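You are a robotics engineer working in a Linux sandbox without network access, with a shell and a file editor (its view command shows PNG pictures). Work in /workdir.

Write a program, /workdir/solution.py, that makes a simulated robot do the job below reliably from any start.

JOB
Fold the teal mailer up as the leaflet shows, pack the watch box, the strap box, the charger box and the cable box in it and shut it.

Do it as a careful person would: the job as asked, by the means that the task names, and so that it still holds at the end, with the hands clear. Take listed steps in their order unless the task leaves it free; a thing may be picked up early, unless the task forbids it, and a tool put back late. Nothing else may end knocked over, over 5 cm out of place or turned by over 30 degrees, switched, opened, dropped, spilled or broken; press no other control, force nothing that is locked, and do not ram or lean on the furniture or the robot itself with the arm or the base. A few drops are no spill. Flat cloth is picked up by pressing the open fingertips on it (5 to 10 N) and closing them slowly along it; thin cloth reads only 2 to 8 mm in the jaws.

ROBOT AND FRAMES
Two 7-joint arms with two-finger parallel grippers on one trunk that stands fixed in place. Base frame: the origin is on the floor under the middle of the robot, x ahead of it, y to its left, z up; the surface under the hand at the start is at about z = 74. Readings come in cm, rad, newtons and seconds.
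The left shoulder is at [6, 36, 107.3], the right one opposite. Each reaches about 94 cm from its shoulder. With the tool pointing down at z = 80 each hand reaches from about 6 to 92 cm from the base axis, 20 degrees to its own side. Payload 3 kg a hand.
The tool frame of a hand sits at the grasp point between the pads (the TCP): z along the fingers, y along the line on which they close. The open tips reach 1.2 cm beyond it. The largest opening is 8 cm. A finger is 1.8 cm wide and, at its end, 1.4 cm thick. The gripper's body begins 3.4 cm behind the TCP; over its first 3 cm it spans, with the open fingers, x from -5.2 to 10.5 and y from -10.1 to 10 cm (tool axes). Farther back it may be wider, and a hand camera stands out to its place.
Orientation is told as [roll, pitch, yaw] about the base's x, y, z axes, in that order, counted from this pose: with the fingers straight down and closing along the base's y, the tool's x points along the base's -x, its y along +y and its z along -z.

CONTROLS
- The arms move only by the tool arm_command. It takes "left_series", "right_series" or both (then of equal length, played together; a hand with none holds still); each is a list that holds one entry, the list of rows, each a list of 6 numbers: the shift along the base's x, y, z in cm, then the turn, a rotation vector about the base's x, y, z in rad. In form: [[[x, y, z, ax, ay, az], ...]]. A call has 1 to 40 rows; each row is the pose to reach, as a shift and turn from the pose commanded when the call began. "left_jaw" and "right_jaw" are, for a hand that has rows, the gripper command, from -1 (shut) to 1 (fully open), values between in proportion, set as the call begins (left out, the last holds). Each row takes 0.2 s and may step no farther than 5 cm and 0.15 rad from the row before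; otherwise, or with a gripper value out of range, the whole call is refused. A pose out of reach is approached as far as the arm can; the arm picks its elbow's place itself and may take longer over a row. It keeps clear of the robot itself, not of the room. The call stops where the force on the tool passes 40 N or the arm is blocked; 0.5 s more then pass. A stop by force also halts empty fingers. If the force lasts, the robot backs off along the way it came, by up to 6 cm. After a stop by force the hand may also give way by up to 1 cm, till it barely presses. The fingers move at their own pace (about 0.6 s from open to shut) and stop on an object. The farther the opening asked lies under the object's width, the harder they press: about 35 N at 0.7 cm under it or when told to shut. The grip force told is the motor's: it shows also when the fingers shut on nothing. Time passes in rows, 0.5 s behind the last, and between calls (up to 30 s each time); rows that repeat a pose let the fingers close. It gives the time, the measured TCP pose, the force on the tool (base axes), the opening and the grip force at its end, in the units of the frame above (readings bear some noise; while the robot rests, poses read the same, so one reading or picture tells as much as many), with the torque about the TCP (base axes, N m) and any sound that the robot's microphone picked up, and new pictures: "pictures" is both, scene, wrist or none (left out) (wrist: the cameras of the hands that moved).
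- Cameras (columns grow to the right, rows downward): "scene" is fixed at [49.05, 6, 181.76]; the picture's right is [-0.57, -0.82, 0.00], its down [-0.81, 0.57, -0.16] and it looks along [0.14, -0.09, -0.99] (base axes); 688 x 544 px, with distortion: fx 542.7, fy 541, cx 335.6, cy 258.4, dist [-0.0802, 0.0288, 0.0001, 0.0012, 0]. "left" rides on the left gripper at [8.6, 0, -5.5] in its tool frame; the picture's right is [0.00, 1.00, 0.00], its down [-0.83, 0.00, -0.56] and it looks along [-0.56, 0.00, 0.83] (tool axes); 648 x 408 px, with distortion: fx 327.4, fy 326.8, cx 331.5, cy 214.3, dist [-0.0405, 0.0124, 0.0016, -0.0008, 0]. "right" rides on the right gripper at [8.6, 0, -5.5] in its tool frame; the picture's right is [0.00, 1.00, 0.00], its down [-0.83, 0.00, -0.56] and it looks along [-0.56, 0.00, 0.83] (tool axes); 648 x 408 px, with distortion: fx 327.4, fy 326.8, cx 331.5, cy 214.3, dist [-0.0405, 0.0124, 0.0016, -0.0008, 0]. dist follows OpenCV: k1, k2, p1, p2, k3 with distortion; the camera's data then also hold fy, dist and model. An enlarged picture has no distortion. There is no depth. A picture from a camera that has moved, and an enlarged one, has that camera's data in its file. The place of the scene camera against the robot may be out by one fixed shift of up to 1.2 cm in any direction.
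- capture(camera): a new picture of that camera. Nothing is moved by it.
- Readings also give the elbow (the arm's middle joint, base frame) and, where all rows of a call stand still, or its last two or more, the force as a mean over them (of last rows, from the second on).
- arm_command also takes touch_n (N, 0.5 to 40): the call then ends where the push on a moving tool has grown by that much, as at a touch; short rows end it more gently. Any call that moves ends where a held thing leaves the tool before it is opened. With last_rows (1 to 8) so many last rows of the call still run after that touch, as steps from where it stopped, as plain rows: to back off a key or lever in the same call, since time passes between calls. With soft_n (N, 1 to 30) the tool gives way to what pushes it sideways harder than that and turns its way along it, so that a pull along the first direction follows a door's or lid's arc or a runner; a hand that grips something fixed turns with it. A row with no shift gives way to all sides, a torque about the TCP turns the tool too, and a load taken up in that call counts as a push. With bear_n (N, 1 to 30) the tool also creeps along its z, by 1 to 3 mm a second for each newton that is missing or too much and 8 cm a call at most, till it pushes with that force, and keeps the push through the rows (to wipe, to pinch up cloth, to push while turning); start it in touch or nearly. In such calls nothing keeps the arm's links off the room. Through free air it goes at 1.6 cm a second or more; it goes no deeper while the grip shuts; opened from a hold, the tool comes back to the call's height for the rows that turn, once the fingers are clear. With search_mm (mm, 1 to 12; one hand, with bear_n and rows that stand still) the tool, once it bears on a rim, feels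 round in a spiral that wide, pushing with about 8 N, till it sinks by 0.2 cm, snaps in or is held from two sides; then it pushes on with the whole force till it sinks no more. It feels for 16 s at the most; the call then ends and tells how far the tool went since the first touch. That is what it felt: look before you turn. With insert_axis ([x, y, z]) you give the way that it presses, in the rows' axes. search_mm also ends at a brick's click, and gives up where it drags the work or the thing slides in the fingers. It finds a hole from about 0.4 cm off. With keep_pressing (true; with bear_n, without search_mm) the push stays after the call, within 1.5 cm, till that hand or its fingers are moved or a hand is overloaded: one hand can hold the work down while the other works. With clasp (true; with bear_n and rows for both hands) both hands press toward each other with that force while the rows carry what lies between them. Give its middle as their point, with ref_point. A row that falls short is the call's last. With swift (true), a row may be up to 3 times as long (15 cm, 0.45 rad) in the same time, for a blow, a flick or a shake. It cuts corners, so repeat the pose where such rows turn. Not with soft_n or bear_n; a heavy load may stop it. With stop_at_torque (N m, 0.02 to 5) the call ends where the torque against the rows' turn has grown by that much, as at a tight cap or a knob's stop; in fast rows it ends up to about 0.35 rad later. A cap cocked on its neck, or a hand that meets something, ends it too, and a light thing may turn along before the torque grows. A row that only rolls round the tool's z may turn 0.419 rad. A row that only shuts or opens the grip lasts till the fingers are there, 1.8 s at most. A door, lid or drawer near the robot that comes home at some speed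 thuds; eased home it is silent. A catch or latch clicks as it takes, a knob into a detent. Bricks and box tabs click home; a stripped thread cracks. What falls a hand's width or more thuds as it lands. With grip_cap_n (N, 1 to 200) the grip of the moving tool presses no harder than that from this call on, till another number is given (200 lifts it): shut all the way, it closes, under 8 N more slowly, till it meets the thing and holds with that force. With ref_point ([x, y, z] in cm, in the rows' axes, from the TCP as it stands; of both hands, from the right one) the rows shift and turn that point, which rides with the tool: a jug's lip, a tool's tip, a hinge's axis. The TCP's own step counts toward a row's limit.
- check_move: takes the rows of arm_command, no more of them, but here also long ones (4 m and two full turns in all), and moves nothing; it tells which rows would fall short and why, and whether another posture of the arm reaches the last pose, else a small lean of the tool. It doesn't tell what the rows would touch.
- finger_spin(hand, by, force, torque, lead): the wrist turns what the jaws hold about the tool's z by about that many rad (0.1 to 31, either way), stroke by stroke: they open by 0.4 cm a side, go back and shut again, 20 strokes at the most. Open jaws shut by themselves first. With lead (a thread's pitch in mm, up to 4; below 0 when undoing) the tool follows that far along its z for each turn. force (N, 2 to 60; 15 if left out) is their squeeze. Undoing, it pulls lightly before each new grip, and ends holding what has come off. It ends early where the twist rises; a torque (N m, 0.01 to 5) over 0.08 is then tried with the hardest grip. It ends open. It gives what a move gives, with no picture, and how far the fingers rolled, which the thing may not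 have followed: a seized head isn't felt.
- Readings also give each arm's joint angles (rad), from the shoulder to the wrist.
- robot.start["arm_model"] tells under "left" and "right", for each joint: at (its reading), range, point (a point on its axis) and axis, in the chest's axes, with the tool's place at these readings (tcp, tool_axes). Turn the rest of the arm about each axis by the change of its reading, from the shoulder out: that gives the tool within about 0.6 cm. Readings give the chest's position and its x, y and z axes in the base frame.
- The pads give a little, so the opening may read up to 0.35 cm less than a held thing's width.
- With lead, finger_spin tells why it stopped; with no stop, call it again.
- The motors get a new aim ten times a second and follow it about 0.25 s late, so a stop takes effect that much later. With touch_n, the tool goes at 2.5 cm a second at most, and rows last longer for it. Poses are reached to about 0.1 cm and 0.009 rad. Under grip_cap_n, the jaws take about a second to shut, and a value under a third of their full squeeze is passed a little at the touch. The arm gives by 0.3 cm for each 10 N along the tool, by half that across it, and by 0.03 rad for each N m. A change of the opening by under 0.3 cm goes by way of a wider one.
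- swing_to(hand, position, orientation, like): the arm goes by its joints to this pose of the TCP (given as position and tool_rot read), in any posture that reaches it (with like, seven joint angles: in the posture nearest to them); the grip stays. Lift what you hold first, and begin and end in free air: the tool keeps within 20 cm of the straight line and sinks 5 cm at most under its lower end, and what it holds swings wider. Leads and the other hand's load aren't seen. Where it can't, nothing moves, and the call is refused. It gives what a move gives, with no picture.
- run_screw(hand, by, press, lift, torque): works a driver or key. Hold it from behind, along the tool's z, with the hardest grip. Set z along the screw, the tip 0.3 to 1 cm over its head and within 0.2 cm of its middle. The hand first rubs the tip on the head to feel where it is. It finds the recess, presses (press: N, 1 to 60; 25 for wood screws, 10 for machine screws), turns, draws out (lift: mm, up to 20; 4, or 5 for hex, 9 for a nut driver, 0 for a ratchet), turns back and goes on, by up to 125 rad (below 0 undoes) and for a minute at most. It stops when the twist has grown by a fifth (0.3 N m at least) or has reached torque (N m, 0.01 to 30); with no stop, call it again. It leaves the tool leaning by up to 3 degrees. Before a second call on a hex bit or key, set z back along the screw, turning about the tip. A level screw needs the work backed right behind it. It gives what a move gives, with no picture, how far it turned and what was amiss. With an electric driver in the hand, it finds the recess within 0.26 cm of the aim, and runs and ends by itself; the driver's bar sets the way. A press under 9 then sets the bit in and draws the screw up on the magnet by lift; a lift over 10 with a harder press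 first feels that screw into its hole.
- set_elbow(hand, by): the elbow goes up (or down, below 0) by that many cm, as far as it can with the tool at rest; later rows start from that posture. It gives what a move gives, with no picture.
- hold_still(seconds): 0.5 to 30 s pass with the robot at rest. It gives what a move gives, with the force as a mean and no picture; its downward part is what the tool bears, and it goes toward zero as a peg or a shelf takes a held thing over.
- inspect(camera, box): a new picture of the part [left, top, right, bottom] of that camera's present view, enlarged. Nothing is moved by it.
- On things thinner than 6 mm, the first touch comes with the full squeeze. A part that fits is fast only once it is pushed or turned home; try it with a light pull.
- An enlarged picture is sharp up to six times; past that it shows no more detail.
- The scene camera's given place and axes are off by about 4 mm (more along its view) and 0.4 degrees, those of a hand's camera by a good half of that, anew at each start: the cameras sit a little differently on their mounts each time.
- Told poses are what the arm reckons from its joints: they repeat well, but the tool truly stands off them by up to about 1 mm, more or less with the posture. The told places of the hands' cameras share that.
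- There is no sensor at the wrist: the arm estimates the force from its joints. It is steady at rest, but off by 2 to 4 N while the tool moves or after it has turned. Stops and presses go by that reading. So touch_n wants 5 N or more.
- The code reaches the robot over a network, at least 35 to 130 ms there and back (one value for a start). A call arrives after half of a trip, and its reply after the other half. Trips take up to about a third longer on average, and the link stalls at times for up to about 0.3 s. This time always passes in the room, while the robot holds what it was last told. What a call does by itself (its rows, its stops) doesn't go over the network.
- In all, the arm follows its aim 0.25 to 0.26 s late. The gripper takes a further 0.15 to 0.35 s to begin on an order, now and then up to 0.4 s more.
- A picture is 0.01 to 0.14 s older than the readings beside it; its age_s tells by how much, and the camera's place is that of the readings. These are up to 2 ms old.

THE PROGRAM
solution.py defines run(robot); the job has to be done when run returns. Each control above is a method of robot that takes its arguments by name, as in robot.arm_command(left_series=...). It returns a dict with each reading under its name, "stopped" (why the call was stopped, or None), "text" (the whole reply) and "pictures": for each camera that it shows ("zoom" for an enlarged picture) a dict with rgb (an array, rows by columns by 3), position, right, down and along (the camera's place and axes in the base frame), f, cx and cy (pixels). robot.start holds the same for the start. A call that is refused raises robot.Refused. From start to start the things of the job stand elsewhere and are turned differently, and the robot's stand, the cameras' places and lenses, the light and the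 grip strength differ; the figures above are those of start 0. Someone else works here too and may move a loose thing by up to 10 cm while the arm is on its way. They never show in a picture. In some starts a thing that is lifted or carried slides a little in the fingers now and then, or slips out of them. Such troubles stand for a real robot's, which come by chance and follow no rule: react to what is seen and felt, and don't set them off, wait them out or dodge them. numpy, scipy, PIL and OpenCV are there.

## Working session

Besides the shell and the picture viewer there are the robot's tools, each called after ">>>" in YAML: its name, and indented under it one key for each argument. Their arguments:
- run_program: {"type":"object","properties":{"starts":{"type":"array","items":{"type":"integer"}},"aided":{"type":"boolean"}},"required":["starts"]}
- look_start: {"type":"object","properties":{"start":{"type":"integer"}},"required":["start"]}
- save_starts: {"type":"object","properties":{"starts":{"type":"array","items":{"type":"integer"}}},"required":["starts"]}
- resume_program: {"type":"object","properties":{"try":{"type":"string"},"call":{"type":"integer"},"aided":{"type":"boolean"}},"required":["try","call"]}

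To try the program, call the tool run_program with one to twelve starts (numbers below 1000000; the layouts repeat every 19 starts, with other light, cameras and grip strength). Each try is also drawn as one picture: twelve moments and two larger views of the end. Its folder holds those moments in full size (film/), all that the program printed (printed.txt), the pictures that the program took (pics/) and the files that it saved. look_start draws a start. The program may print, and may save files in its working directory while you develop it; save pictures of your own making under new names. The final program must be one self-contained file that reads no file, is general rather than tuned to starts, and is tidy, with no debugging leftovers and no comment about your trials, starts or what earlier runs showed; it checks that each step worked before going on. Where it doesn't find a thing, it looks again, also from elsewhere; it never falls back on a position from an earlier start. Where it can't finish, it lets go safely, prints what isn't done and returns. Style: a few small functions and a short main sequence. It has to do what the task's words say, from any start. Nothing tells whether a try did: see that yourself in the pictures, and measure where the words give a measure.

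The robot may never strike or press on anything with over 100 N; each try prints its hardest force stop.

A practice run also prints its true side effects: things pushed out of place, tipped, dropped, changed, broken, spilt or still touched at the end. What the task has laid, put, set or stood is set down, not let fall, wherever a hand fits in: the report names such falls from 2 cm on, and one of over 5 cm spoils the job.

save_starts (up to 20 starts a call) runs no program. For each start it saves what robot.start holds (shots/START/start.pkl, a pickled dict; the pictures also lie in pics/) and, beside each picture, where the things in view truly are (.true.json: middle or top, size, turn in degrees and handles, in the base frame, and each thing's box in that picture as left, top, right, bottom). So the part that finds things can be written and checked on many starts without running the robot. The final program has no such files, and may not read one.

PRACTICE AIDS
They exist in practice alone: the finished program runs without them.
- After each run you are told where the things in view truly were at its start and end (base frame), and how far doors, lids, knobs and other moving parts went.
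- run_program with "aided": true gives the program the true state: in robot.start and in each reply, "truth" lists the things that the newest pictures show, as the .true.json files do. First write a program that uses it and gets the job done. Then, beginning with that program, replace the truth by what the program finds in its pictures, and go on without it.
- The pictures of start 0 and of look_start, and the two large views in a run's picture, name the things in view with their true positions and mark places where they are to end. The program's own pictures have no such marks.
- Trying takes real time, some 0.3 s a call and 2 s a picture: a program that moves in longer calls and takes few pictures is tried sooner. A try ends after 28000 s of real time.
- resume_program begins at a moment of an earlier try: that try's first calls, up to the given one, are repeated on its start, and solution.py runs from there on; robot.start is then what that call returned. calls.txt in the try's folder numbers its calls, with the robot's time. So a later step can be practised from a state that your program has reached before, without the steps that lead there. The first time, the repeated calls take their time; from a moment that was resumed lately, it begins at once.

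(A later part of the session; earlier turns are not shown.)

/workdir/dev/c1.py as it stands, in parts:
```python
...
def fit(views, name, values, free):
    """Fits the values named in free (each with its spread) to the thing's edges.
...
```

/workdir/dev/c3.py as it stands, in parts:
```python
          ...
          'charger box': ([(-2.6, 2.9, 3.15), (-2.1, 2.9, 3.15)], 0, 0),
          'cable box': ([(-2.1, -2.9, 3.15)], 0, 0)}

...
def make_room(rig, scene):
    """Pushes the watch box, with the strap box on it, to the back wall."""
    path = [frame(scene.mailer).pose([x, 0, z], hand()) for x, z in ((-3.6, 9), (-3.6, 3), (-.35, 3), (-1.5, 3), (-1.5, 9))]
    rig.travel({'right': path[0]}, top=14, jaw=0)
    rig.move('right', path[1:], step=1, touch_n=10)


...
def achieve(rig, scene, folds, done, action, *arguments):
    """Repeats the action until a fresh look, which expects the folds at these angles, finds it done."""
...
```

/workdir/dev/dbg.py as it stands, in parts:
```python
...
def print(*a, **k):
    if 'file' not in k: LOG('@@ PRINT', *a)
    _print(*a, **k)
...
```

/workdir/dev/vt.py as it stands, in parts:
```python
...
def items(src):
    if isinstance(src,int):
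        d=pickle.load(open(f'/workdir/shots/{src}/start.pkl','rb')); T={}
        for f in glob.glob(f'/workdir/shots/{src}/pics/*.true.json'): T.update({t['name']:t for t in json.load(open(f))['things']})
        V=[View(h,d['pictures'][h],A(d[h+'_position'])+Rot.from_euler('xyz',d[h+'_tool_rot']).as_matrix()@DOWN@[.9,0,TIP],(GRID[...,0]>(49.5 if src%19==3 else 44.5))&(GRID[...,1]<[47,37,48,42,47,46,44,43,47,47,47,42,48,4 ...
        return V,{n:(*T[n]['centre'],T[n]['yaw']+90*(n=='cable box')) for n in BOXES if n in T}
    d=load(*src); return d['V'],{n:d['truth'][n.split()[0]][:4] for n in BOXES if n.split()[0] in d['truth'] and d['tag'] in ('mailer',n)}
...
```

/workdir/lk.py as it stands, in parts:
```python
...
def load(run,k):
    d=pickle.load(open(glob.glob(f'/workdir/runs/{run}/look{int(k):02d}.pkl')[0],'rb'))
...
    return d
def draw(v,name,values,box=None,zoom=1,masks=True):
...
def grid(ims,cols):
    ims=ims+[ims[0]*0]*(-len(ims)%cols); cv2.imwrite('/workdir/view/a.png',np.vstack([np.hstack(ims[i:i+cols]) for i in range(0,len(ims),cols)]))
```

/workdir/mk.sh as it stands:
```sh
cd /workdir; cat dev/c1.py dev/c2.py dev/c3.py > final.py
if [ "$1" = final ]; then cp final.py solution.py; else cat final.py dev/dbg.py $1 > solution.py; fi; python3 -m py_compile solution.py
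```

```bash
cd /workdir; cat dev/dbg.py; cat dev/mkres.py; cat lg.sh; cat dev/carry.py; ls runs/059_start0 | head -50
```

```text
# ================= dev-only logging
import pickle, sys, time, re
SHORT = {'left':'L','right':'R','inner':'in','outer':'out','wall':'','front':'f','back':'b','ear':'E','lid':'lid','wing':'W','top':'top','tuck':'tuck','flap':''}
class DBG: f = None; n = 0; ang = {}; things = {}; k = 0; mark = ''
def LOG(*a):
    if DBG.f is None: DBG.f = open('log.txt', 'w')
    print(*a, file=DBG.f, flush=True)
def _truth(r):
    t = ''
    for x in r.get('truth') or []:
        if 'now' in x:
            k = ''.join(SHORT.get(w, w) for w in x['name'].split()[2:])
            if abs(x['now'] - DBG.ang.get(k, 0)) > 1.5: t += f"{k}={x['now']:.0f} "; DBG.ang[k] = x['now']
            DBG.things[k] = x['now']
        elif x['name'] == 'teal mailer' or x['name'] in BOXES:
            c = A([*x['centre'], (x['yaw'] or 0) + 90 * (x['name'] in ('teal mailer', 'cable box')), x.get('tilt') or 0]); n = x['name'].split()[0]
            o = DBG.ang.get(n)
            if o is None or np.abs(c - o)[:3].max() > .25 or abs(wrap(c[3] - o[3])) > 1.5 or abs(c[4] - o[4]) > 2:
                t += f"{n}=({c[0]:.1f},{c[1]:.1f},z{c[2]-TABLE:.1f},{wrap(c[3]):.0f}" + (f",tilt{c[4]:.0f}" if c[4] else '') + ') '; DBG.ang[n] = c
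            DBG.things[n] = c
    return t
class Spy:
    def __init__(s, robot): s.r = robot; s.start = robot.start; s.Refused = robot.Refused; s.ref = Frame(0, 0, 0); LOG('start', _truth(robot.start))
    def __getattr__(s, name):
        def call(**kw):
            DBG.n += 1
            fr = sys._getframe(1)
            while fr.f_code.co_name in ('go', 'move', 'travel', 'retire', 'wait', 'view', '<listcomp>'): fr = fr.f_back
            try: r = getattr(s.r, name)(**kw)
            except s.Refused as e: LOG(f'#{DBG.n} {fr.f_code.co_name}:{fr.f_lineno} REFUSED', str(e)[:200]); raise
            tr = _truth(r); c = DBG.things.get('teal'); M = Frame(c[0], c[1], c[3]) if c is not None else frame(DBG.scene.mailer) if DBG.scene.mailer else Frame(0, 0, 0)
            t = f"#{DBG.n} {fr.f_code.co_name}:{fr.f_lineno} t={r.get('time', 0):.0f}"
            for h in SIDE:
                if h + '_series' in kw and (r[h + '_position'][2] < 100 or 'short by' in r['text']):
                    t += f" {h[0].upper()} p={np.round(M.local(A(r[h+'_position'])), 2).tolist()} F={np.round(A(r[h+'_force']) @ M.R).astype(int).tolist()}".replace(', ', ',') + (f" w={r[h+'_width']}" if r[h+'_width'] > .02 else '')
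            if fr.f_code.co_name in ('hold_down', 'take_front') or name == 'swing_to': t += ' e=' + ','.join(f"{r[h + '_elbow'][1]:.0f}" for h in SIDE)
            if r.get('stopped'): t += ' STOP:' + str(r['stopped'])[:90]
            if r.get('heard'): t += ' HEARD:' + str(r['heard'])
            m = re.findall(r'short by ([\d.]+) cm and ([\d.]+) rad', r['text'])
            if m: t += f' SHORT{max(m)} ' + [l for l in r['text'].split('\n') if 'short by' in l][0][:300] + str([r[h + '_elbow'] for h in SIDE])
            if name != 'capture' or tr: LOG(t, '||', tr)
            return r
        return call
def _save(tag, views, extra):
    DBG.k += 1
    pickle.dump(dict(tag=tag, views=[(v.h, {k: (cv2.imencode('.png', x)[1] if k == 'rgb' else x) for k, x in v.picture.items()}, v.tips) for v in views], truth=dict(DBG.things), **extra), open(f'look{DBG.k:02d}.pkl', 'wb'))
    return DBG.k
_view_init = View.__init__
def _vi(self, h, picture, tips, table): _view_init(self, h, picture, tips, table); self.tips = tips
View.__init__ = _vi
_scene_init = Scene.__init__
def _si(self, rig): _scene_init(self, rig); DBG.scene = self
Scene.__init__ = _si
def _err(v, n, period=360):
    c = DBG.things.get(n)
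    return f"({v[0]:.1f},{v[1]:.1f},{wrap(v[2]):.1f})" + ('' if c is None else f" err=({v[0]-c[0]:.2f},{v[1]-c[1]:.2f},{wrap(v[2]-c[3], period):.1f})")
_match = Scene.match
def _m(self, views, folds):
    t0 = time.process_time(); k = _save('mailer', views, dict(mailer=dict(self.mailer), mount=dict(self.mount), folds=folds, edge=getattr(self, 'edge', None), left_end=getattr(self, 'left_end', None), n=DBG.n))
    v, m = _match(self, views, folds)
    LOG(f'@@ look{k} #{DBG.n}', v and _err(frame(v).values, 'teal'), v and ' '.join(f'{k}={v[k]:.0f}' for k in folds), f'miss={m:.2f} {time.process_time()-t0:.1f}s')
    pickle.dump((v, dict(self.mount), getattr(self, 'edge', None), getattr(self, 'left_end', None)), open(f'state{DBG.n:03d}.pkl', 'wb'))
    return v, m
Scene.match = _m
_ft = Scene.find_table
def _f(self): _ft(self); LOG(f'@@ table edge={self.edge:.1f} left={self.left_end:.1f}')
Scene.find_table = _f
_bi = Scene.box_in
def _b(self, views, name, floor=0):
    b = _bi(self, views, name, floor); k = _save(name, views, dict(mount=dict(self.mount))) if len(views) == 1 else ''
    s = f"{name} " + (_err(b.values, name.split()[0], 90 if name == 'charger box' else 180) if b else 'NONE')
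    if len(views) == 1 or sys._getframe(2).f_code.co_name == 'in_mailer' or not b or DBG.k < 2: LOG(f'@@ box{k}', s)
    return b
Scene.box_in = _b
_print = print
def print(*a, **k):
    if 'file' not in k: LOG('@@ PRINT', *a)
    _print(*a, **k)
_run = run
def run(robot):
    t0 = time.time()
    try: (resume if 'resume' in globals() else _run)(Spy(robot))
    finally: LOG(f'@@ END real {time.time()-t0:.0f}s', {k: (round(v) if np.isscalar(v) else np.round(v, 1).tolist()) for k, v in DBG.things.items()})

def restore(robot, run, n):
    """dev: scene state as saved by an earlier run"""
    rig = Rig(robot); scene = Scene(rig)
    scene.mailer, scene.mount, scene.edge, scene.left_end = run
    DBG.n = n
    return rig, scene
"""usage: mkres.py RUN N 'python lines'  -> builds solution.py resuming from stateN of RUN"""
import pickle,sys,os
sys.path.insert(0,'/workdir')
run,n=sys.argv[1],int(sys.argv[2]); st=pickle.load(open(f'/workdir/runs/{run}/state{n:03d}.pkl','rb'))
f=lambda d:{k:round(float(v),3) for k,v in d.items()}
body=''.join('    '+l+'\n' for l in sys.argv[3].split('\n'))
open('/workdir/dev/res.py','w').write(f"\ndef resume(robot):\n    rig, scene = restore(robot, ({f(st[0])}, {f(st[1])}, {float(st[2])}, {float(st[3])}), {n})\n{body}")
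os.system('sh /workdir/mk.sh dev/res.py')
# usage: lg.sh RUNGLOB(exact, quote any *) [grep pattern] [width]
for d in $(ls -d /workdir/runs/$1); do echo $d; grep -sE "${2:-.}" $d/log.txt | grep -vE '^#[0-9]+ (survey|side_views|let_go|straighten):[0-9]+ t=[0-9]+ (e=[-0-9,]+ )?\|\| $' | cut -c1-${3:-200}; done
import re,glob,sys
for f in sorted(glob.glob(f'/workdir/runs/{sys.argv[1]}/log.txt')):
    s=f.split('/')[-2][4:]+' '; L=open(f).read().split('\n'); teal=None; pos={}
    import numpy as np
    for l in L:
        for n,x,y,z,a,t in re.findall(r'(\w+)=\(([-\d.]+),([-\d.]+),z([-\d.]+),([-\d]+)(?:,tilt(\d+))?\)',l): pos[n]=(float(x),float(y),float(z),int(a),t)
        if ' shut_lid:' in l or 'END' in l:
            m=pos['teal']; c,sn=np.cos(np.radians(m[3])),np.sin(np.radians(m[3]))
            for n in ('strap','cable','charger','watch'):
                b=pos[n]; dx,dy=b[0]-m[0],b[1]-m[1]; s+=f'{n[:2]}({c*dx+sn*dy:.1f},{-sn*dx+c*dy:.1f},z{b[2]},{(b[3]-m[3]+45)%90-45}{",t"+b[4] if b[4] else ""}) '
            break
    print(s)
calls.txt
film
film.png
log.txt
look01.pkl
look02.pkl
look03.pkl
look04.pkl
look05.pkl
look06.pkl
look07.pkl
look08.pkl
look09.pkl
look10.pkl
look11.pkl
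look12.pkl
look13.pkl
look14.pkl
look15.pkl
look16.pkl
look17.pkl
look18.pkl
look19.pkl
look20.pkl
look21.pkl
look22.pkl
look23.pkl
look24.pkl
look25.pkl
pics
printed.txt
solution.py
state003.pkl
state017.pkl
state026.pkl
state036.pkl
state042.pkl
state059.pkl
state078.pkl
state097.pkl
state121.pkl
state144.pkl
state183.pkl
state212.pkl
state231.pkl
state250.pkl
state271.pkl
state286.pkl
state302.pkl
state317.pkl
```

```bash
cd /workdir; python3 dev/mkres.py 059_start0 271 "scene.find_mailer()
for name in PLACES: pack_box(rig, scene, name)
achieve(rig, scene, {'lid': 88, 'flap': 92}, lambda m: m['lid'] > 82, shut_lid)"; tail -8 solution.py; sed -n 268,274p runs/059_start0/calls.txt | cut -c1-150
```

```text
    DBG.n = n
    return rig, scene

def resume(robot):
    rig, scene = restore(robot, ({('left', 0): 0.124, ('left', 1): -0.108, ('left', 2): -0.103, ('left', 3): -0.137, ('left', 4): 0.058, ('left', 5): 0.072, ('right', 0): -0.049, ('right', 1): -0.046, ('right', 2): 0.337, ('right', 3): -0.186, ('right', 4): -0.057, ('right', 5): 0.092, 'x': 57.704, 'y': 0.065, 'yaw': 1.553, 'tilt': 1.079, 'back': 83.296, 'front': 93.054, 'lid': -52.473, 'right front ear': 90.0, 'right back ear': 90.0, 'left front ear': 90.0, 'left back ear': 90.0, 'left wall': 89.807, 'left rim': 83.878, 'left lining': 94.934, 'right wall': 90.837, 'right rim': 83.574, 'right lining': 94.938, 'right wing': 99.69, 'left wing': 101.511, 'flap': 65.208}, {('left', 0): 0.124, ('left', 1): -0.108, ('left', 2): -0.103, ('left', 3): -0.137, ('left', 4): 0.058, ('left', 5): 0.072, ('right', 0): -0.049, ('right', 1): -0.046, ('right', 2): 0.337, ('right', 3): -0.186, ('right', 4): -0.057, ('right', 5): 0.092}, 43.66666666666667, 46.5), 271)
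    scene.find_mailer()
    for name in PLACES: pack_box(rig, scene, name)
    achieve(rig, scene, {'lid': 88, 'flap': 92}, lambda m: m['lid'] > 82, shut_lid)
268 665.0 s capture
269 669.5 s arm_command
270 669.5 s capture
271 669.6 s capture
272 675.8 s arm_command
273 675.8 s capture
274 677.7 s arm_command
```

>>> resume_program:
  try: "059_start0"
  call: 271
  aided: true

```text
start 0: the program ran to its end; ended at 882 s after 95 calls; force stops 0; side effects: none; picture: runs/060_start0/film.png
truly, at the start (base frame, cm): teal mailer middle [60.5, 3.0, 74.1], turned -90.0 degrees; watch box middle [68.0, 39.3, 74.9], turned 104.0 degrees; teal mailer inside top [60.9, 3.0, 74.3], turned -90.0 degrees; strap box middle [69.9, 27.1, 74.8], turned 104.0 degrees; charger box middle [76.2, -34.9, 74.9], turned -120.0 degrees; cable box middle [55.4, -30.4, 74.8], turned 123.0 degrees; teal mailer left inner wall middle [60.5, 21.7, 74.1], turned to 0.0 degrees (shut 90.0, open 0.0); teal mailer left wall top middle [60.5, 18.5, 74.1], turned to 0.0 degrees (shut 90.0, open 0.0); teal mailer left outer wall middle [60.5, 15.3, 74.1], turned to -0.0 degrees (shut 90.0, open 0.0); teal mailer left back ear middle [68.9, 14.5, 74.1], turned to 0.0 degrees (shut 90.0, open 0.0); teal mailer right inner wall middle [60.5, -15.7, 74.1], turned to 0.0 degrees (shut 90.0, open 0.0); teal mailer left front ear middle [52.1, 14.5, 74.1], turned to -0.0 degrees (shut 90.0, open 0.0); teal mailer right wall top middle [60.5, -12.5, 74.1], turned to 0.0 degrees (shut 90.0, open 0.0); teal mailer right front ear middle [52.1, -8.5, 74.1], turned to -0.0 degrees (shut 90.0, open 0.0); teal mailer left lid wing middle [77.5, 13.3, 74.1], turned to 0.0 degrees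 (shut 90.0, open 0.0); teal mailer right outer wall middle [60.5, -9.3, 74.1], turned to -0.0 degrees (shut 90.0, open 0.0)
truly, at the end (base frame, cm): 
truly, parts that move: teal mailer left inner wall turns from 90 (shut) to 0 (open) degrees: 0 at the start, 0 to 117 on the way, 92 at the end; teal mailer left wall top turns from 90 (shut) to 0 (open) degrees: 0 at the start, -0.4 to 88.7 on the way, 87.3 at the end; teal mailer left outer wall turns from 90 (shut) to 0 (open) degrees: -0 at the start, -0.7 to 90.5 on the way, 89.5 at the end; teal mailer left back ear turns from 90 (shut) to 0 (open) degrees: 0 at the start, -23.4 to 125.6 on the way, 89.5 at the end; teal mailer right inner wall turns from 90 (shut) to 0 (open) degrees: 0 at the start, 0 to 109.3 on the way, 90.6 at the end; teal mailer left front ear turns from 90 (shut) to 0 (open) degrees: -0 at the start, -6.8 to 143.5 on the way, 89.5 at the end; teal mailer right wall top turns from 90 (shut) to 0 (open) degrees: 0 at the start, -0.1 to 91.5 on the way, 88.7 at the end; teal mailer right front ear turns from 90 (shut) to 0 (open) degrees: -0 at the start, -6.8 to 146.3 on the way, 89.5 at the end
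```

```bash
cd /workdir; sh lg.sh 060_start0 . 220 2>/dev/null; python3 dev/carry.py 060_start0
```

```text
/workdir/runs/060_start0
start teal=(57.7,0.1,z0.1,2) watch=(68.0,39.3,z0.9,104) strap=(69.9,27.1,z0.8,104) charger=(76.2,-34.9,z0.9,-120) cable=(56.7,-32.8,z0.8,-180) 
@@ look1 #273 (57.7,0.0,1.6) err=(0.01,-0.09,-0.4)  miss=0.04 0.3s
@@ box watch box (67.8,39.3,104.5) err=(-0.19,-0.03,0.5)
#274 pick:537 t=675 L p=[11.48,38.73,13.19] F=[0,4,0] w=6.98 || LlidW=98 LbE=89 Ltop=87 Lout=90 Lin=92 LfE=90 tuck=59 lid=-54 b=85 f=90 
@@ box2 watch box (67.9,39.5,103.0) err=(-0.08,0.17,-1.0)
#276 pick:541 t=677 L p=[11.6,38.99,4.69] F=[0,3,-1] w=6.98 || 
#277 pick:542 t=678 L p=[11.58,38.98,2.15] F=[0,3,-1] w=6.98 || 
#278 pick:543 t=681 L p=[11.58,38.98,2.15] F=[-1,4,-1] w=4.73 || 
#279 pick:545 t=682 L p=[11.58,39.0,5.17] F=[-1,2,-2] w=4.73 || watch=(68.0,39.3,z3.9,104) 
#280 pack:598 t=687 L p=[0.77,-0.07,9.51] F=[-1,2,-1] w=4.73 || watch=(58.7,-0.1,z8.3,92,tilt11) Rtop=89 Rin=90 RbE=89 Rout=90 
#281 pack:602 t=690 L p=[0.81,-0.1,4.32] F=[2,1,-2] w=4.73 || watch=(58.8,-0.1,z3.1,92,tilt11) 
#282 set_down:555 t=691 L p=[0.81,-0.1,4.29] F=[2,1,-1] w=4.73 || 
#283 set_down:558 t=693 L p=[0.81,-0.1,4.29] F=[2,2,-1] w=5.33 || watch=(58.9,-0.1,z1.2,92) 
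#284 set_down:559 t=695 L p=[0.83,-0.1,11.27] F=[1,1,-2] w=5.33 || RlidW=94 
@@ look3 #288 (57.7,0.0,1.5) err=(-0.01,-0.06,-0.5)  miss=0.05 0.3s
@@ box watch box (58.9,-0.2,92.4) err=(-0.04,-0.06,0.4)
#289 pick:537 t=707 L p=[13.11,26.62,12.93] F=[1,-1,-2] w=4.99 || 
@@ box4 strap box (69.8,27.1,103.6) err=(-0.05,-0.01,-0.4)
#291 pick:541 t=709 L p=[13.12,26.54,4.49] F=[1,-1,0] w=4.99 || 
#292 pick:542 t=710 L p=[13.13,26.56,1.93] F=[3,0,0] w=4.99 || 
#293 pick:543 t=713 L p=[13.14,26.56,1.94] F=[2,0,0] w=2.66 || 
#294 pick:545 t=714 L p=[13.15,26.51,4.94] F=[2,1,-4] w=2.66 || strap=(69.9,27.1,z3.8,104) 
#295 pack:598 t=719 L p=[0.94,-0.08,9.46] F=[1,1,-2] w=2.66 || strap=(58.8,0.0,z8.3,92,tilt10) 
#296 pack:602 t=721 L p=[0.95,-0.15,4.72] F=[1,0,0] w=2.66 || strap=(58.8,0.0,z3.6,92,tilt10) 
#297 set_down:555 t=722 L p=[0.94,-0.14,4.72] F=[1,-1,0] w=2.66 || 
#298 set_down:558 t=724 L p=[0.96,-0.09,4.64] F=[1,-1,-1] w=3.26 || strap=(59.0,0.0,z2.9,92) 
#299 set_down:559 t=726 L p=[0.95,-0.13,11.66] F=[0,0,-2] w=3.26 || 
@@ look5 #304 (57.7,0.0,1.5) err=(-0.00,-0.08,-0.5)  miss=0.05 0.3s
@@ box strap box (58.8,0.0,91.7) err=(-0.22,0.01,-0.3)
#305 make_room:613 t=739 R p=[-3.63,-0.03,8.99] F=[-1,0,1] || RfE=90 
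#306 make_room:614 t=746 R p=[-2.07,-0.08,9.02] F=[1,0,-2] || teal=(58.3,0.1,z0.1,2) watch=(60.2,-0.1,z1.2,91) strap=(60.1,0.1,z2.9,91) 
@@ look6 #310 (58.3,0.0,2.0) err=(-0.02,-0.06,0.0)  miss=0.06 0.3s
@@ box strap box (60.1,0.0,89.8) err=(0.01,-0.06,-1.2)
#311 make_room:613 t=757 R p=[-3.6,-0.04,8.97] F=[1,0,-2] || 
#312 make_room:614 t=764 R p=[-1.62,-0.0,8.93] F=[0,-2,-1] || watch=(60.8,-0.1,z1.2,92) strap=(60.7,0.1,z2.9,92) 
@@ look7 #317 (58.4,0.0,2.0) err=(-0.01,-0.05,0.0)  miss=0.05 0.3s
@@ box strap box (60.8,0.1,91.0) err=(0.14,0.04,-1.0)
#318 pick:537 t=777 R p=[16.41,-35.5,13.12] F=[0,0,0] w=6.79 || 
@@ box8 charger box (76.2,-34.9,60.1) err=(-0.01,0.00,0.1)
#320 pick:541 t=779 R p=[16.59,-35.6,4.64] F=[0,0,0] w=6.79 || 
#321 pick:542 t=780 R p=[16.58,-35.58,2.08] F=[0,-1,0] w=6.79 || 
#322 pick:543 t=783 R p=[16.57,-35.59,2.09] F=[0,-1,0] w=4.51 || 
#323 pick:545 t=784 R p=[16.57,-35.59,5.18] F=[-2,0,-1] w=4.51 || charger=(76.2,-34.9,z4.0,-120) 
#324 pack:598 t=789 R p=[-2.61,2.85,9.44] F=[0,0,1] w=4.51 || charger=(55.7,2.9,z8.3,-88) 
#325 pack:602 t=793 R p=[-2.13,2.82,3.08] F=[1,0,-2] w=4.51 || strap=(60.9,0.1,z2.9,90) charger=(56.2,2.9,z1.9,-88) 
#326 set_down:555 t=793 R p=[-2.12,2.82,3.09] F=[1,-1,-2] w=4.51 || 
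#327 set_down:558 t=795 R p=[-2.12,2.82,3.1] F=[1,-1,-2] w=5.11 || charger=(56.2,2.9,z1.2,-88) 
#328 set_down:559 t=797 R p=[-2.14,2.84,10.13] F=[-1,0,-2] w=5.11 || 
@@ look9 #332 (58.4,0.1,2.0) err=(-0.02,-0.04,-0.0)  miss=0.05 0.3s
@@ box charger box (56.4,2.9,0.1) err=(0.23,-0.02,-1.9)
#333 pick:537 t=808 R p=[-2.92,-32.87,12.94] F=[0,0,1] w=6.79 || 
@@ box10 cable box (56.6,-32.8,1.5) err=(-0.10,-0.03,1.5)
#335 pick:541 t=810 R p=[-2.95,-32.82,4.49] F=[1,1,-2] w=6.79 || 
#336 pick:542 t=811 R p=[-2.89,-32.81,1.98] F=[1,-1,-2] w=6.79 || 
#337 pick:543 t=813 R p=[-2.89,-32.82,1.98] F=[0,0,-1] w=4.54 || 
#338 pick:545 t=814 R p=[-2.9,-32.76,5.01] F=[0,0,-2] w=4.54 || cable=(56.7,-32.7,z3.8,-180) 
#339 pack:598 t=818 R p=[-2.1,-2.87,9.51] F=[-1,0,-2] w=4.54 || cable=(56.4,-2.8,z8.4,-179) 
#340 pack:602 t=821 R p=[-2.06,-2.88,3.33] F=[1,-1,5] w=4.54 || cable=(56.5,-2.8,z2.2,-179) 
#341 set_down:555 t=822 R p=[-2.06,-2.88,3.33] F=[1,-1,5] w=4.54 || 
#342 set_down:558 t=824 R p=[-2.05,-2.88,3.33] F=[2,-1,2] w=5.14 || cable=(56.5,-2.8,z1.1,-179) 
#343 set_down:559 t=826 R p=[-2.13,-2.87,10.18] F=[2,0,0] w=5.14 || 
@@ look11 #347 (58.4,0.1,2.0) err=(-0.03,-0.02,-0.0)  miss=0.06 0.3s
@@ box cable box (57.0,-2.7,1.2) err=(0.51,0.06,0.2)
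#348 shut_lid:968 t=839 L p=[0.04,14.02,10.35] F=[-3,-4,3] w=6.0 || 
#349 shut_lid:969 t=841 L p=[0.02,9.94,8.53] F=[-3,-5,2] w=6.0 || 
#350 bear_down:719 t=842 L p=[0.01,9.99,7.57] F=[-2,-5,4] w=6.0 || 
#351 bear_down:720 t=844 L p=[0.04,9.88,7.27] F=[-5,-5,17] w=6.0 || 
#352 shut_lid:971 t=849 R p=[20.09,-0.01,18.09] F=[3,1,0] w=4.39 || 
#353 shut_lid:972 t=853 R p=[-1.19,0.0,11.89] F=[1,1,6] w=4.46 || tuck=106 lid=53 
#354 shut_lid:973 t=854 R p=[-3.06,-0.02,8.93] F=[4,3,4] w=4.51 || lid=72 
#355 shut_lid:974 t=856 R p=[-6.5,-0.03,10.57] F=[4,1,2] w=7.99 || tuck=103 lid=69 
#356 shut_lid:975 t=858 R p=[-7.17,0.02,6.92] F=[0,1,11] w=7.97 || tuck=88 lid=92 
#357 shut_lid:976 t=863 || 
#358 shut_lid:977 t=866 R p=[-7.19,-0.02,14.52] F=[3,1,0] w=7.99 || b=90 
#360 let_go:407 t=870 || watch=(61.1,-0.1,z1.2,91) 
@@ look12 #366 (58.5,0.2,-178.0) err=(0.09,0.11,-180.0) lid=120 flap=63 miss=0.13 5.0s
@@ END real 229s {'teal': [58.4, 0.1, 74.1, 2.0, 0.0], 'watch': [61.1, -0.1, 75.2, 91.0, 0.0], 'strap': [61.0, 0.1, 76.9, 90.0, 0.0], 'charger': [56.2, 2.9, 75.2, -88.0, 0.0], 'cable': [56.5, -2.8, 75.1, 181.0, 0.0], 'Ll
start0 st(2.6,-0.1,z2.9,-2) ca(-1.9,-2.8,z1.1,-1) ch(-2.0,2.9,z1.2,0) wa(2.5,-0.3,z1.2,0) 
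```

View /workdir/runs/060_start0/film.png

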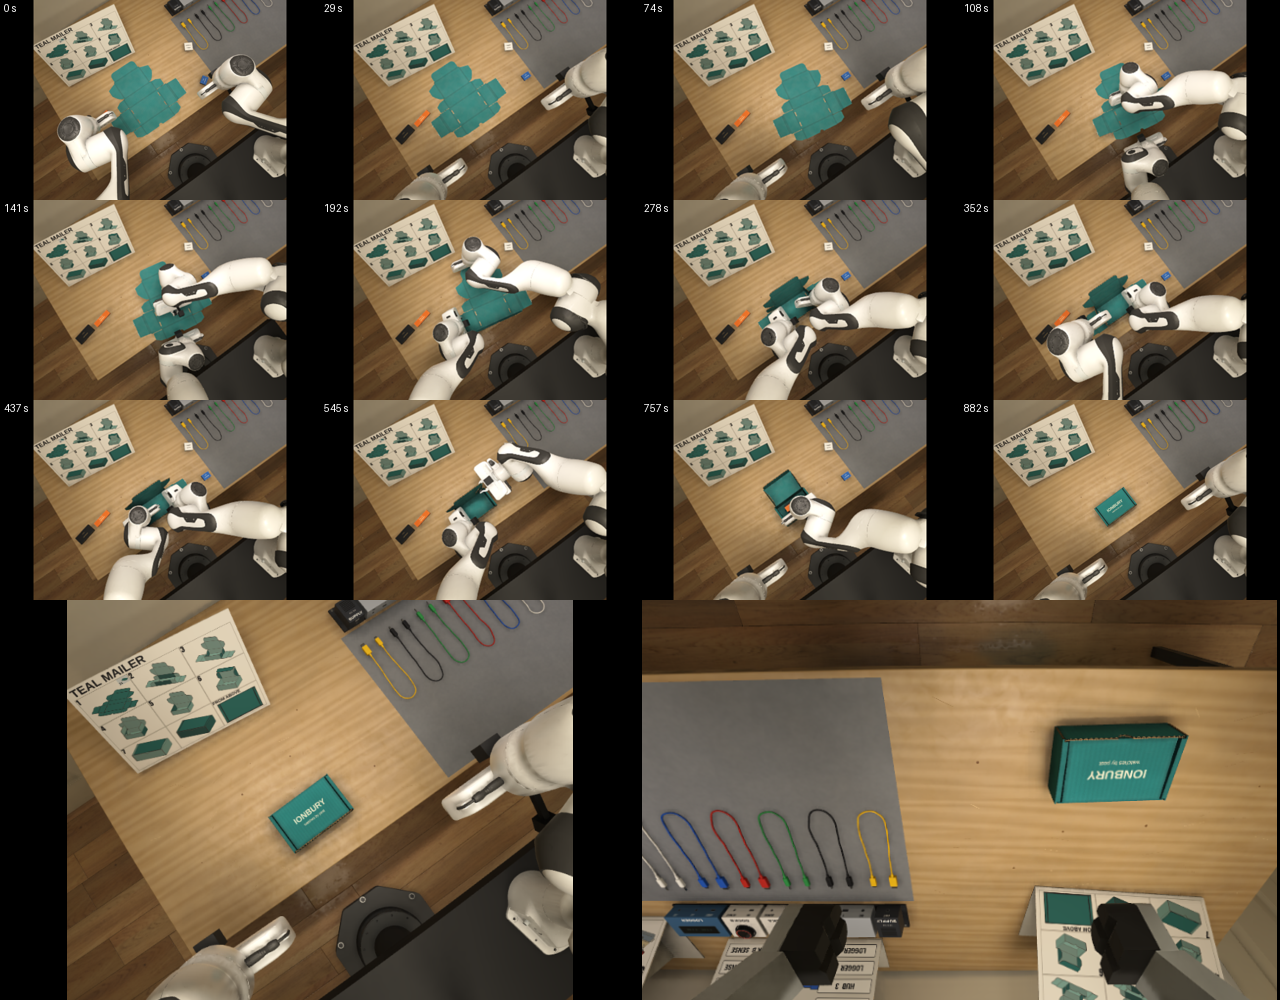

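```bash
cd /workdir; cat lk.py; sh mk.sh; cat > /tmp/q.py <<'E'
import sys; sys.path.insert(0,'/workdir')
from lk import *
import final as F, pickle
d=pickle.load(open('runs/060_start0/look12.pkl','rb')); print(d.keys(), d['folds'], {k:round(v,1) for k,v in d['mailer'].items() if isinstance(k,str)})
E
python3 /tmp/q.py
```

```text
import sys,pickle,glob; sys.path.insert(0,'/workdir')
from final import *
def load(run,k):
    d=pickle.load(open(glob.glob(f'/workdir/runs/{run}/look{int(k):02d}.pkl')[0],'rb'))
    import re; e,l=map(float,(re.findall(r'edge=([\d.]+) left=([\d.]+)',open(glob.glob(f'/workdir/runs/{run}/log.txt')[0]).read()) or [(44,52)])[0]); d['table']=(GRID[...,0]>e)&(GRID[...,1]<l)
    d['V']=[View(h,{**p,'rgb':cv2.imdecode(p['rgb'],1)},t,d['table']) for h,p,t in d['views']]
    return d
def draw(v,name,values,box=None,zoom=1,masks=True):
    col,row,_=v.pixels(GRID); im=cv2.remap(v.picture['rgb'][:,:,::-1].copy(),col,row,cv2.INTER_LINEAR); im[~v.seen]//=3
    th,rest=v.sort(name)
    im=cv2.resize(im,None,fx=zoom,fy=zoom,interpolation=cv2.INTER_LINEAR)
    if masks:
        for m,c in ((th,(0,255,255)),(v.seen&~th&~rest,(255,0,255))):
            cs,_=cv2.findContours(cv2.resize(np.uint8(m),None,fx=zoom,fy=zoom,interpolation=cv2.INTER_NEAREST),cv2.RETR_LIST,cv2.CHAIN_APPROX_NONE); cv2.drawContours(im,cs,-1,c,1)
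    if values:
        for f in outlines(v,name,values): cv2.polylines(im,[np.int32((cell(f)[:,::-1]+.5)*zoom*16-8)],True,(0,0,255),1,cv2.LINE_AA,4)
    if box:
        a,b=np.int32(cell(A([box[0],box[2]]))*zoom),np.int32(cell(A([box[1],box[3]]))*zoom); im=im[max(a[0],0):b[0],max(a[1],0):b[1]]
    return np.ascontiguousarray(im[::-1,::-1])
def grid(ims,cols):
    ims=ims+[ims[0]*0]*(-len(ims)%cols); cv2.imwrite('/workdir/view/a.png',np.vstack([np.hstack(ims[i:i+cols]) for i in range(0,len(ims),cols)]))
dict_keys(['tag', 'views', 'truth', 'mailer', 'mount', 'folds', 'edge', 'left_end', 'n']) {'lid': 88, 'flap': 92} {'x': np.float64(58.4), 'y': np.float64(0.1), 'yaw': np.float64(2.0), 'tilt': 1.1, 'back': 83.3, 'front': 93.1, 'lid': -52.5, 'right front ear': 90.0, 'right back ear': 90.0, 'left front ear': 90.0, 'left back ear': 90.0, 'left wall': 89.8, 'left rim': 83.9, 'left lining': 94.9, 'right wall': 90.8, 'right rim': 83.6, 'right lining': 94.9, 'right wing': 99.7, 'left wing': 101.5, 'flap': 65.2}
```

```bash
cd /workdir; cat > /tmp/q.py <<'E'
import sys; sys.path.insert(0,'/workdir')
from lk import *
d=load('060_start0',12); V=d['V']; folds=d['folds']
free={'x':3,'y':3,'yaw':8,**dict.fromkeys(folds,10)}
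v,m=fit(V,'mailer',{**d['mailer'],**d['mount'],**folds},free); print({k:round(v[k],1) for k in free},m)
ims=[draw(w,'mailer',v,(45,75,-20,20),2) for w in V]
st={'back':90,'front':90,'left wing':90,'right wing':90,'tilt':0}
v,m=fit(V,'mailer',{**d['mailer'],**d['mount'],**folds,**st},free); print({k:round(v[k],1) for k in free},m)
ims+=[draw(w,'mailer',v,(45,75,-20,20),2) for w in V]
grid(ims,4)
E
python3 /tmp/q.py
```

```text
{'x': np.float64(58.2), 'y': np.float64(0.1), 'yaw': np.float64(2.1), 'lid': np.float64(90.4), 'flap': np.float64(91.9)} 0.20202020202020202
{'x': np.float64(58.4), 'y': np.float64(0.1), 'yaw': np.float64(1.9), 'lid': np.float64(91.4), 'flap': np.float64(92.0)} 0.054388133498145856
```

View /workdir/view/a.png

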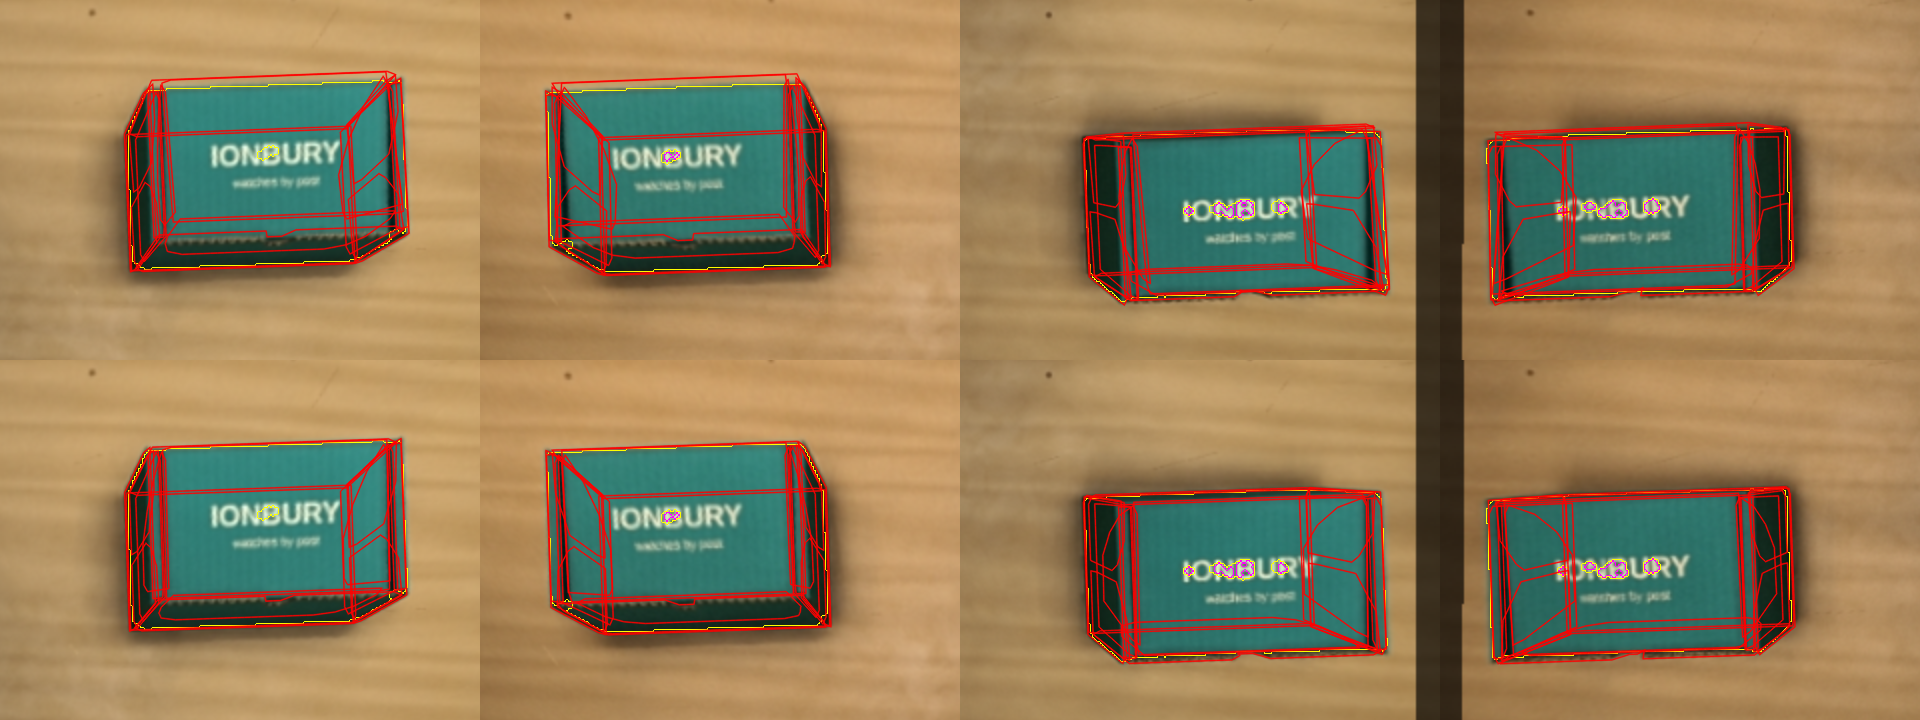

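```bash
cd /workdir; python3 - <<'E'
s=open('dev/c3.py').read()
s=s.replace("achieve(rig, scene, {'lid': 88, 'flap': 92}, lambda m: m['lid'] > 82, shut_lid)","achieve(rig, scene, {'lid': 90, 'flap': 90, 'back': 90, 'front': 90}, lambda m: m['lid'] > 82, shut_lid)")
s=s.replace("((-3.6, 9), (-3.6, 3), (-.35, 3), (-1.5, 3), (-1.5, 9))","((-3.6, 9), (-3.6, 2.9), (.4, 2.9), (-1, 2.9), (-1, 9))")
s=s.replace("'cable box': ([(-2.1, -2.9, 3.15)], 0, 0)","'cable box': ([(-2.1, -2.9, 3.45)], 0, 0)")
open('dev/c3.py','w').write(s)
E
sh mk.sh
```

```text
(no output)
```

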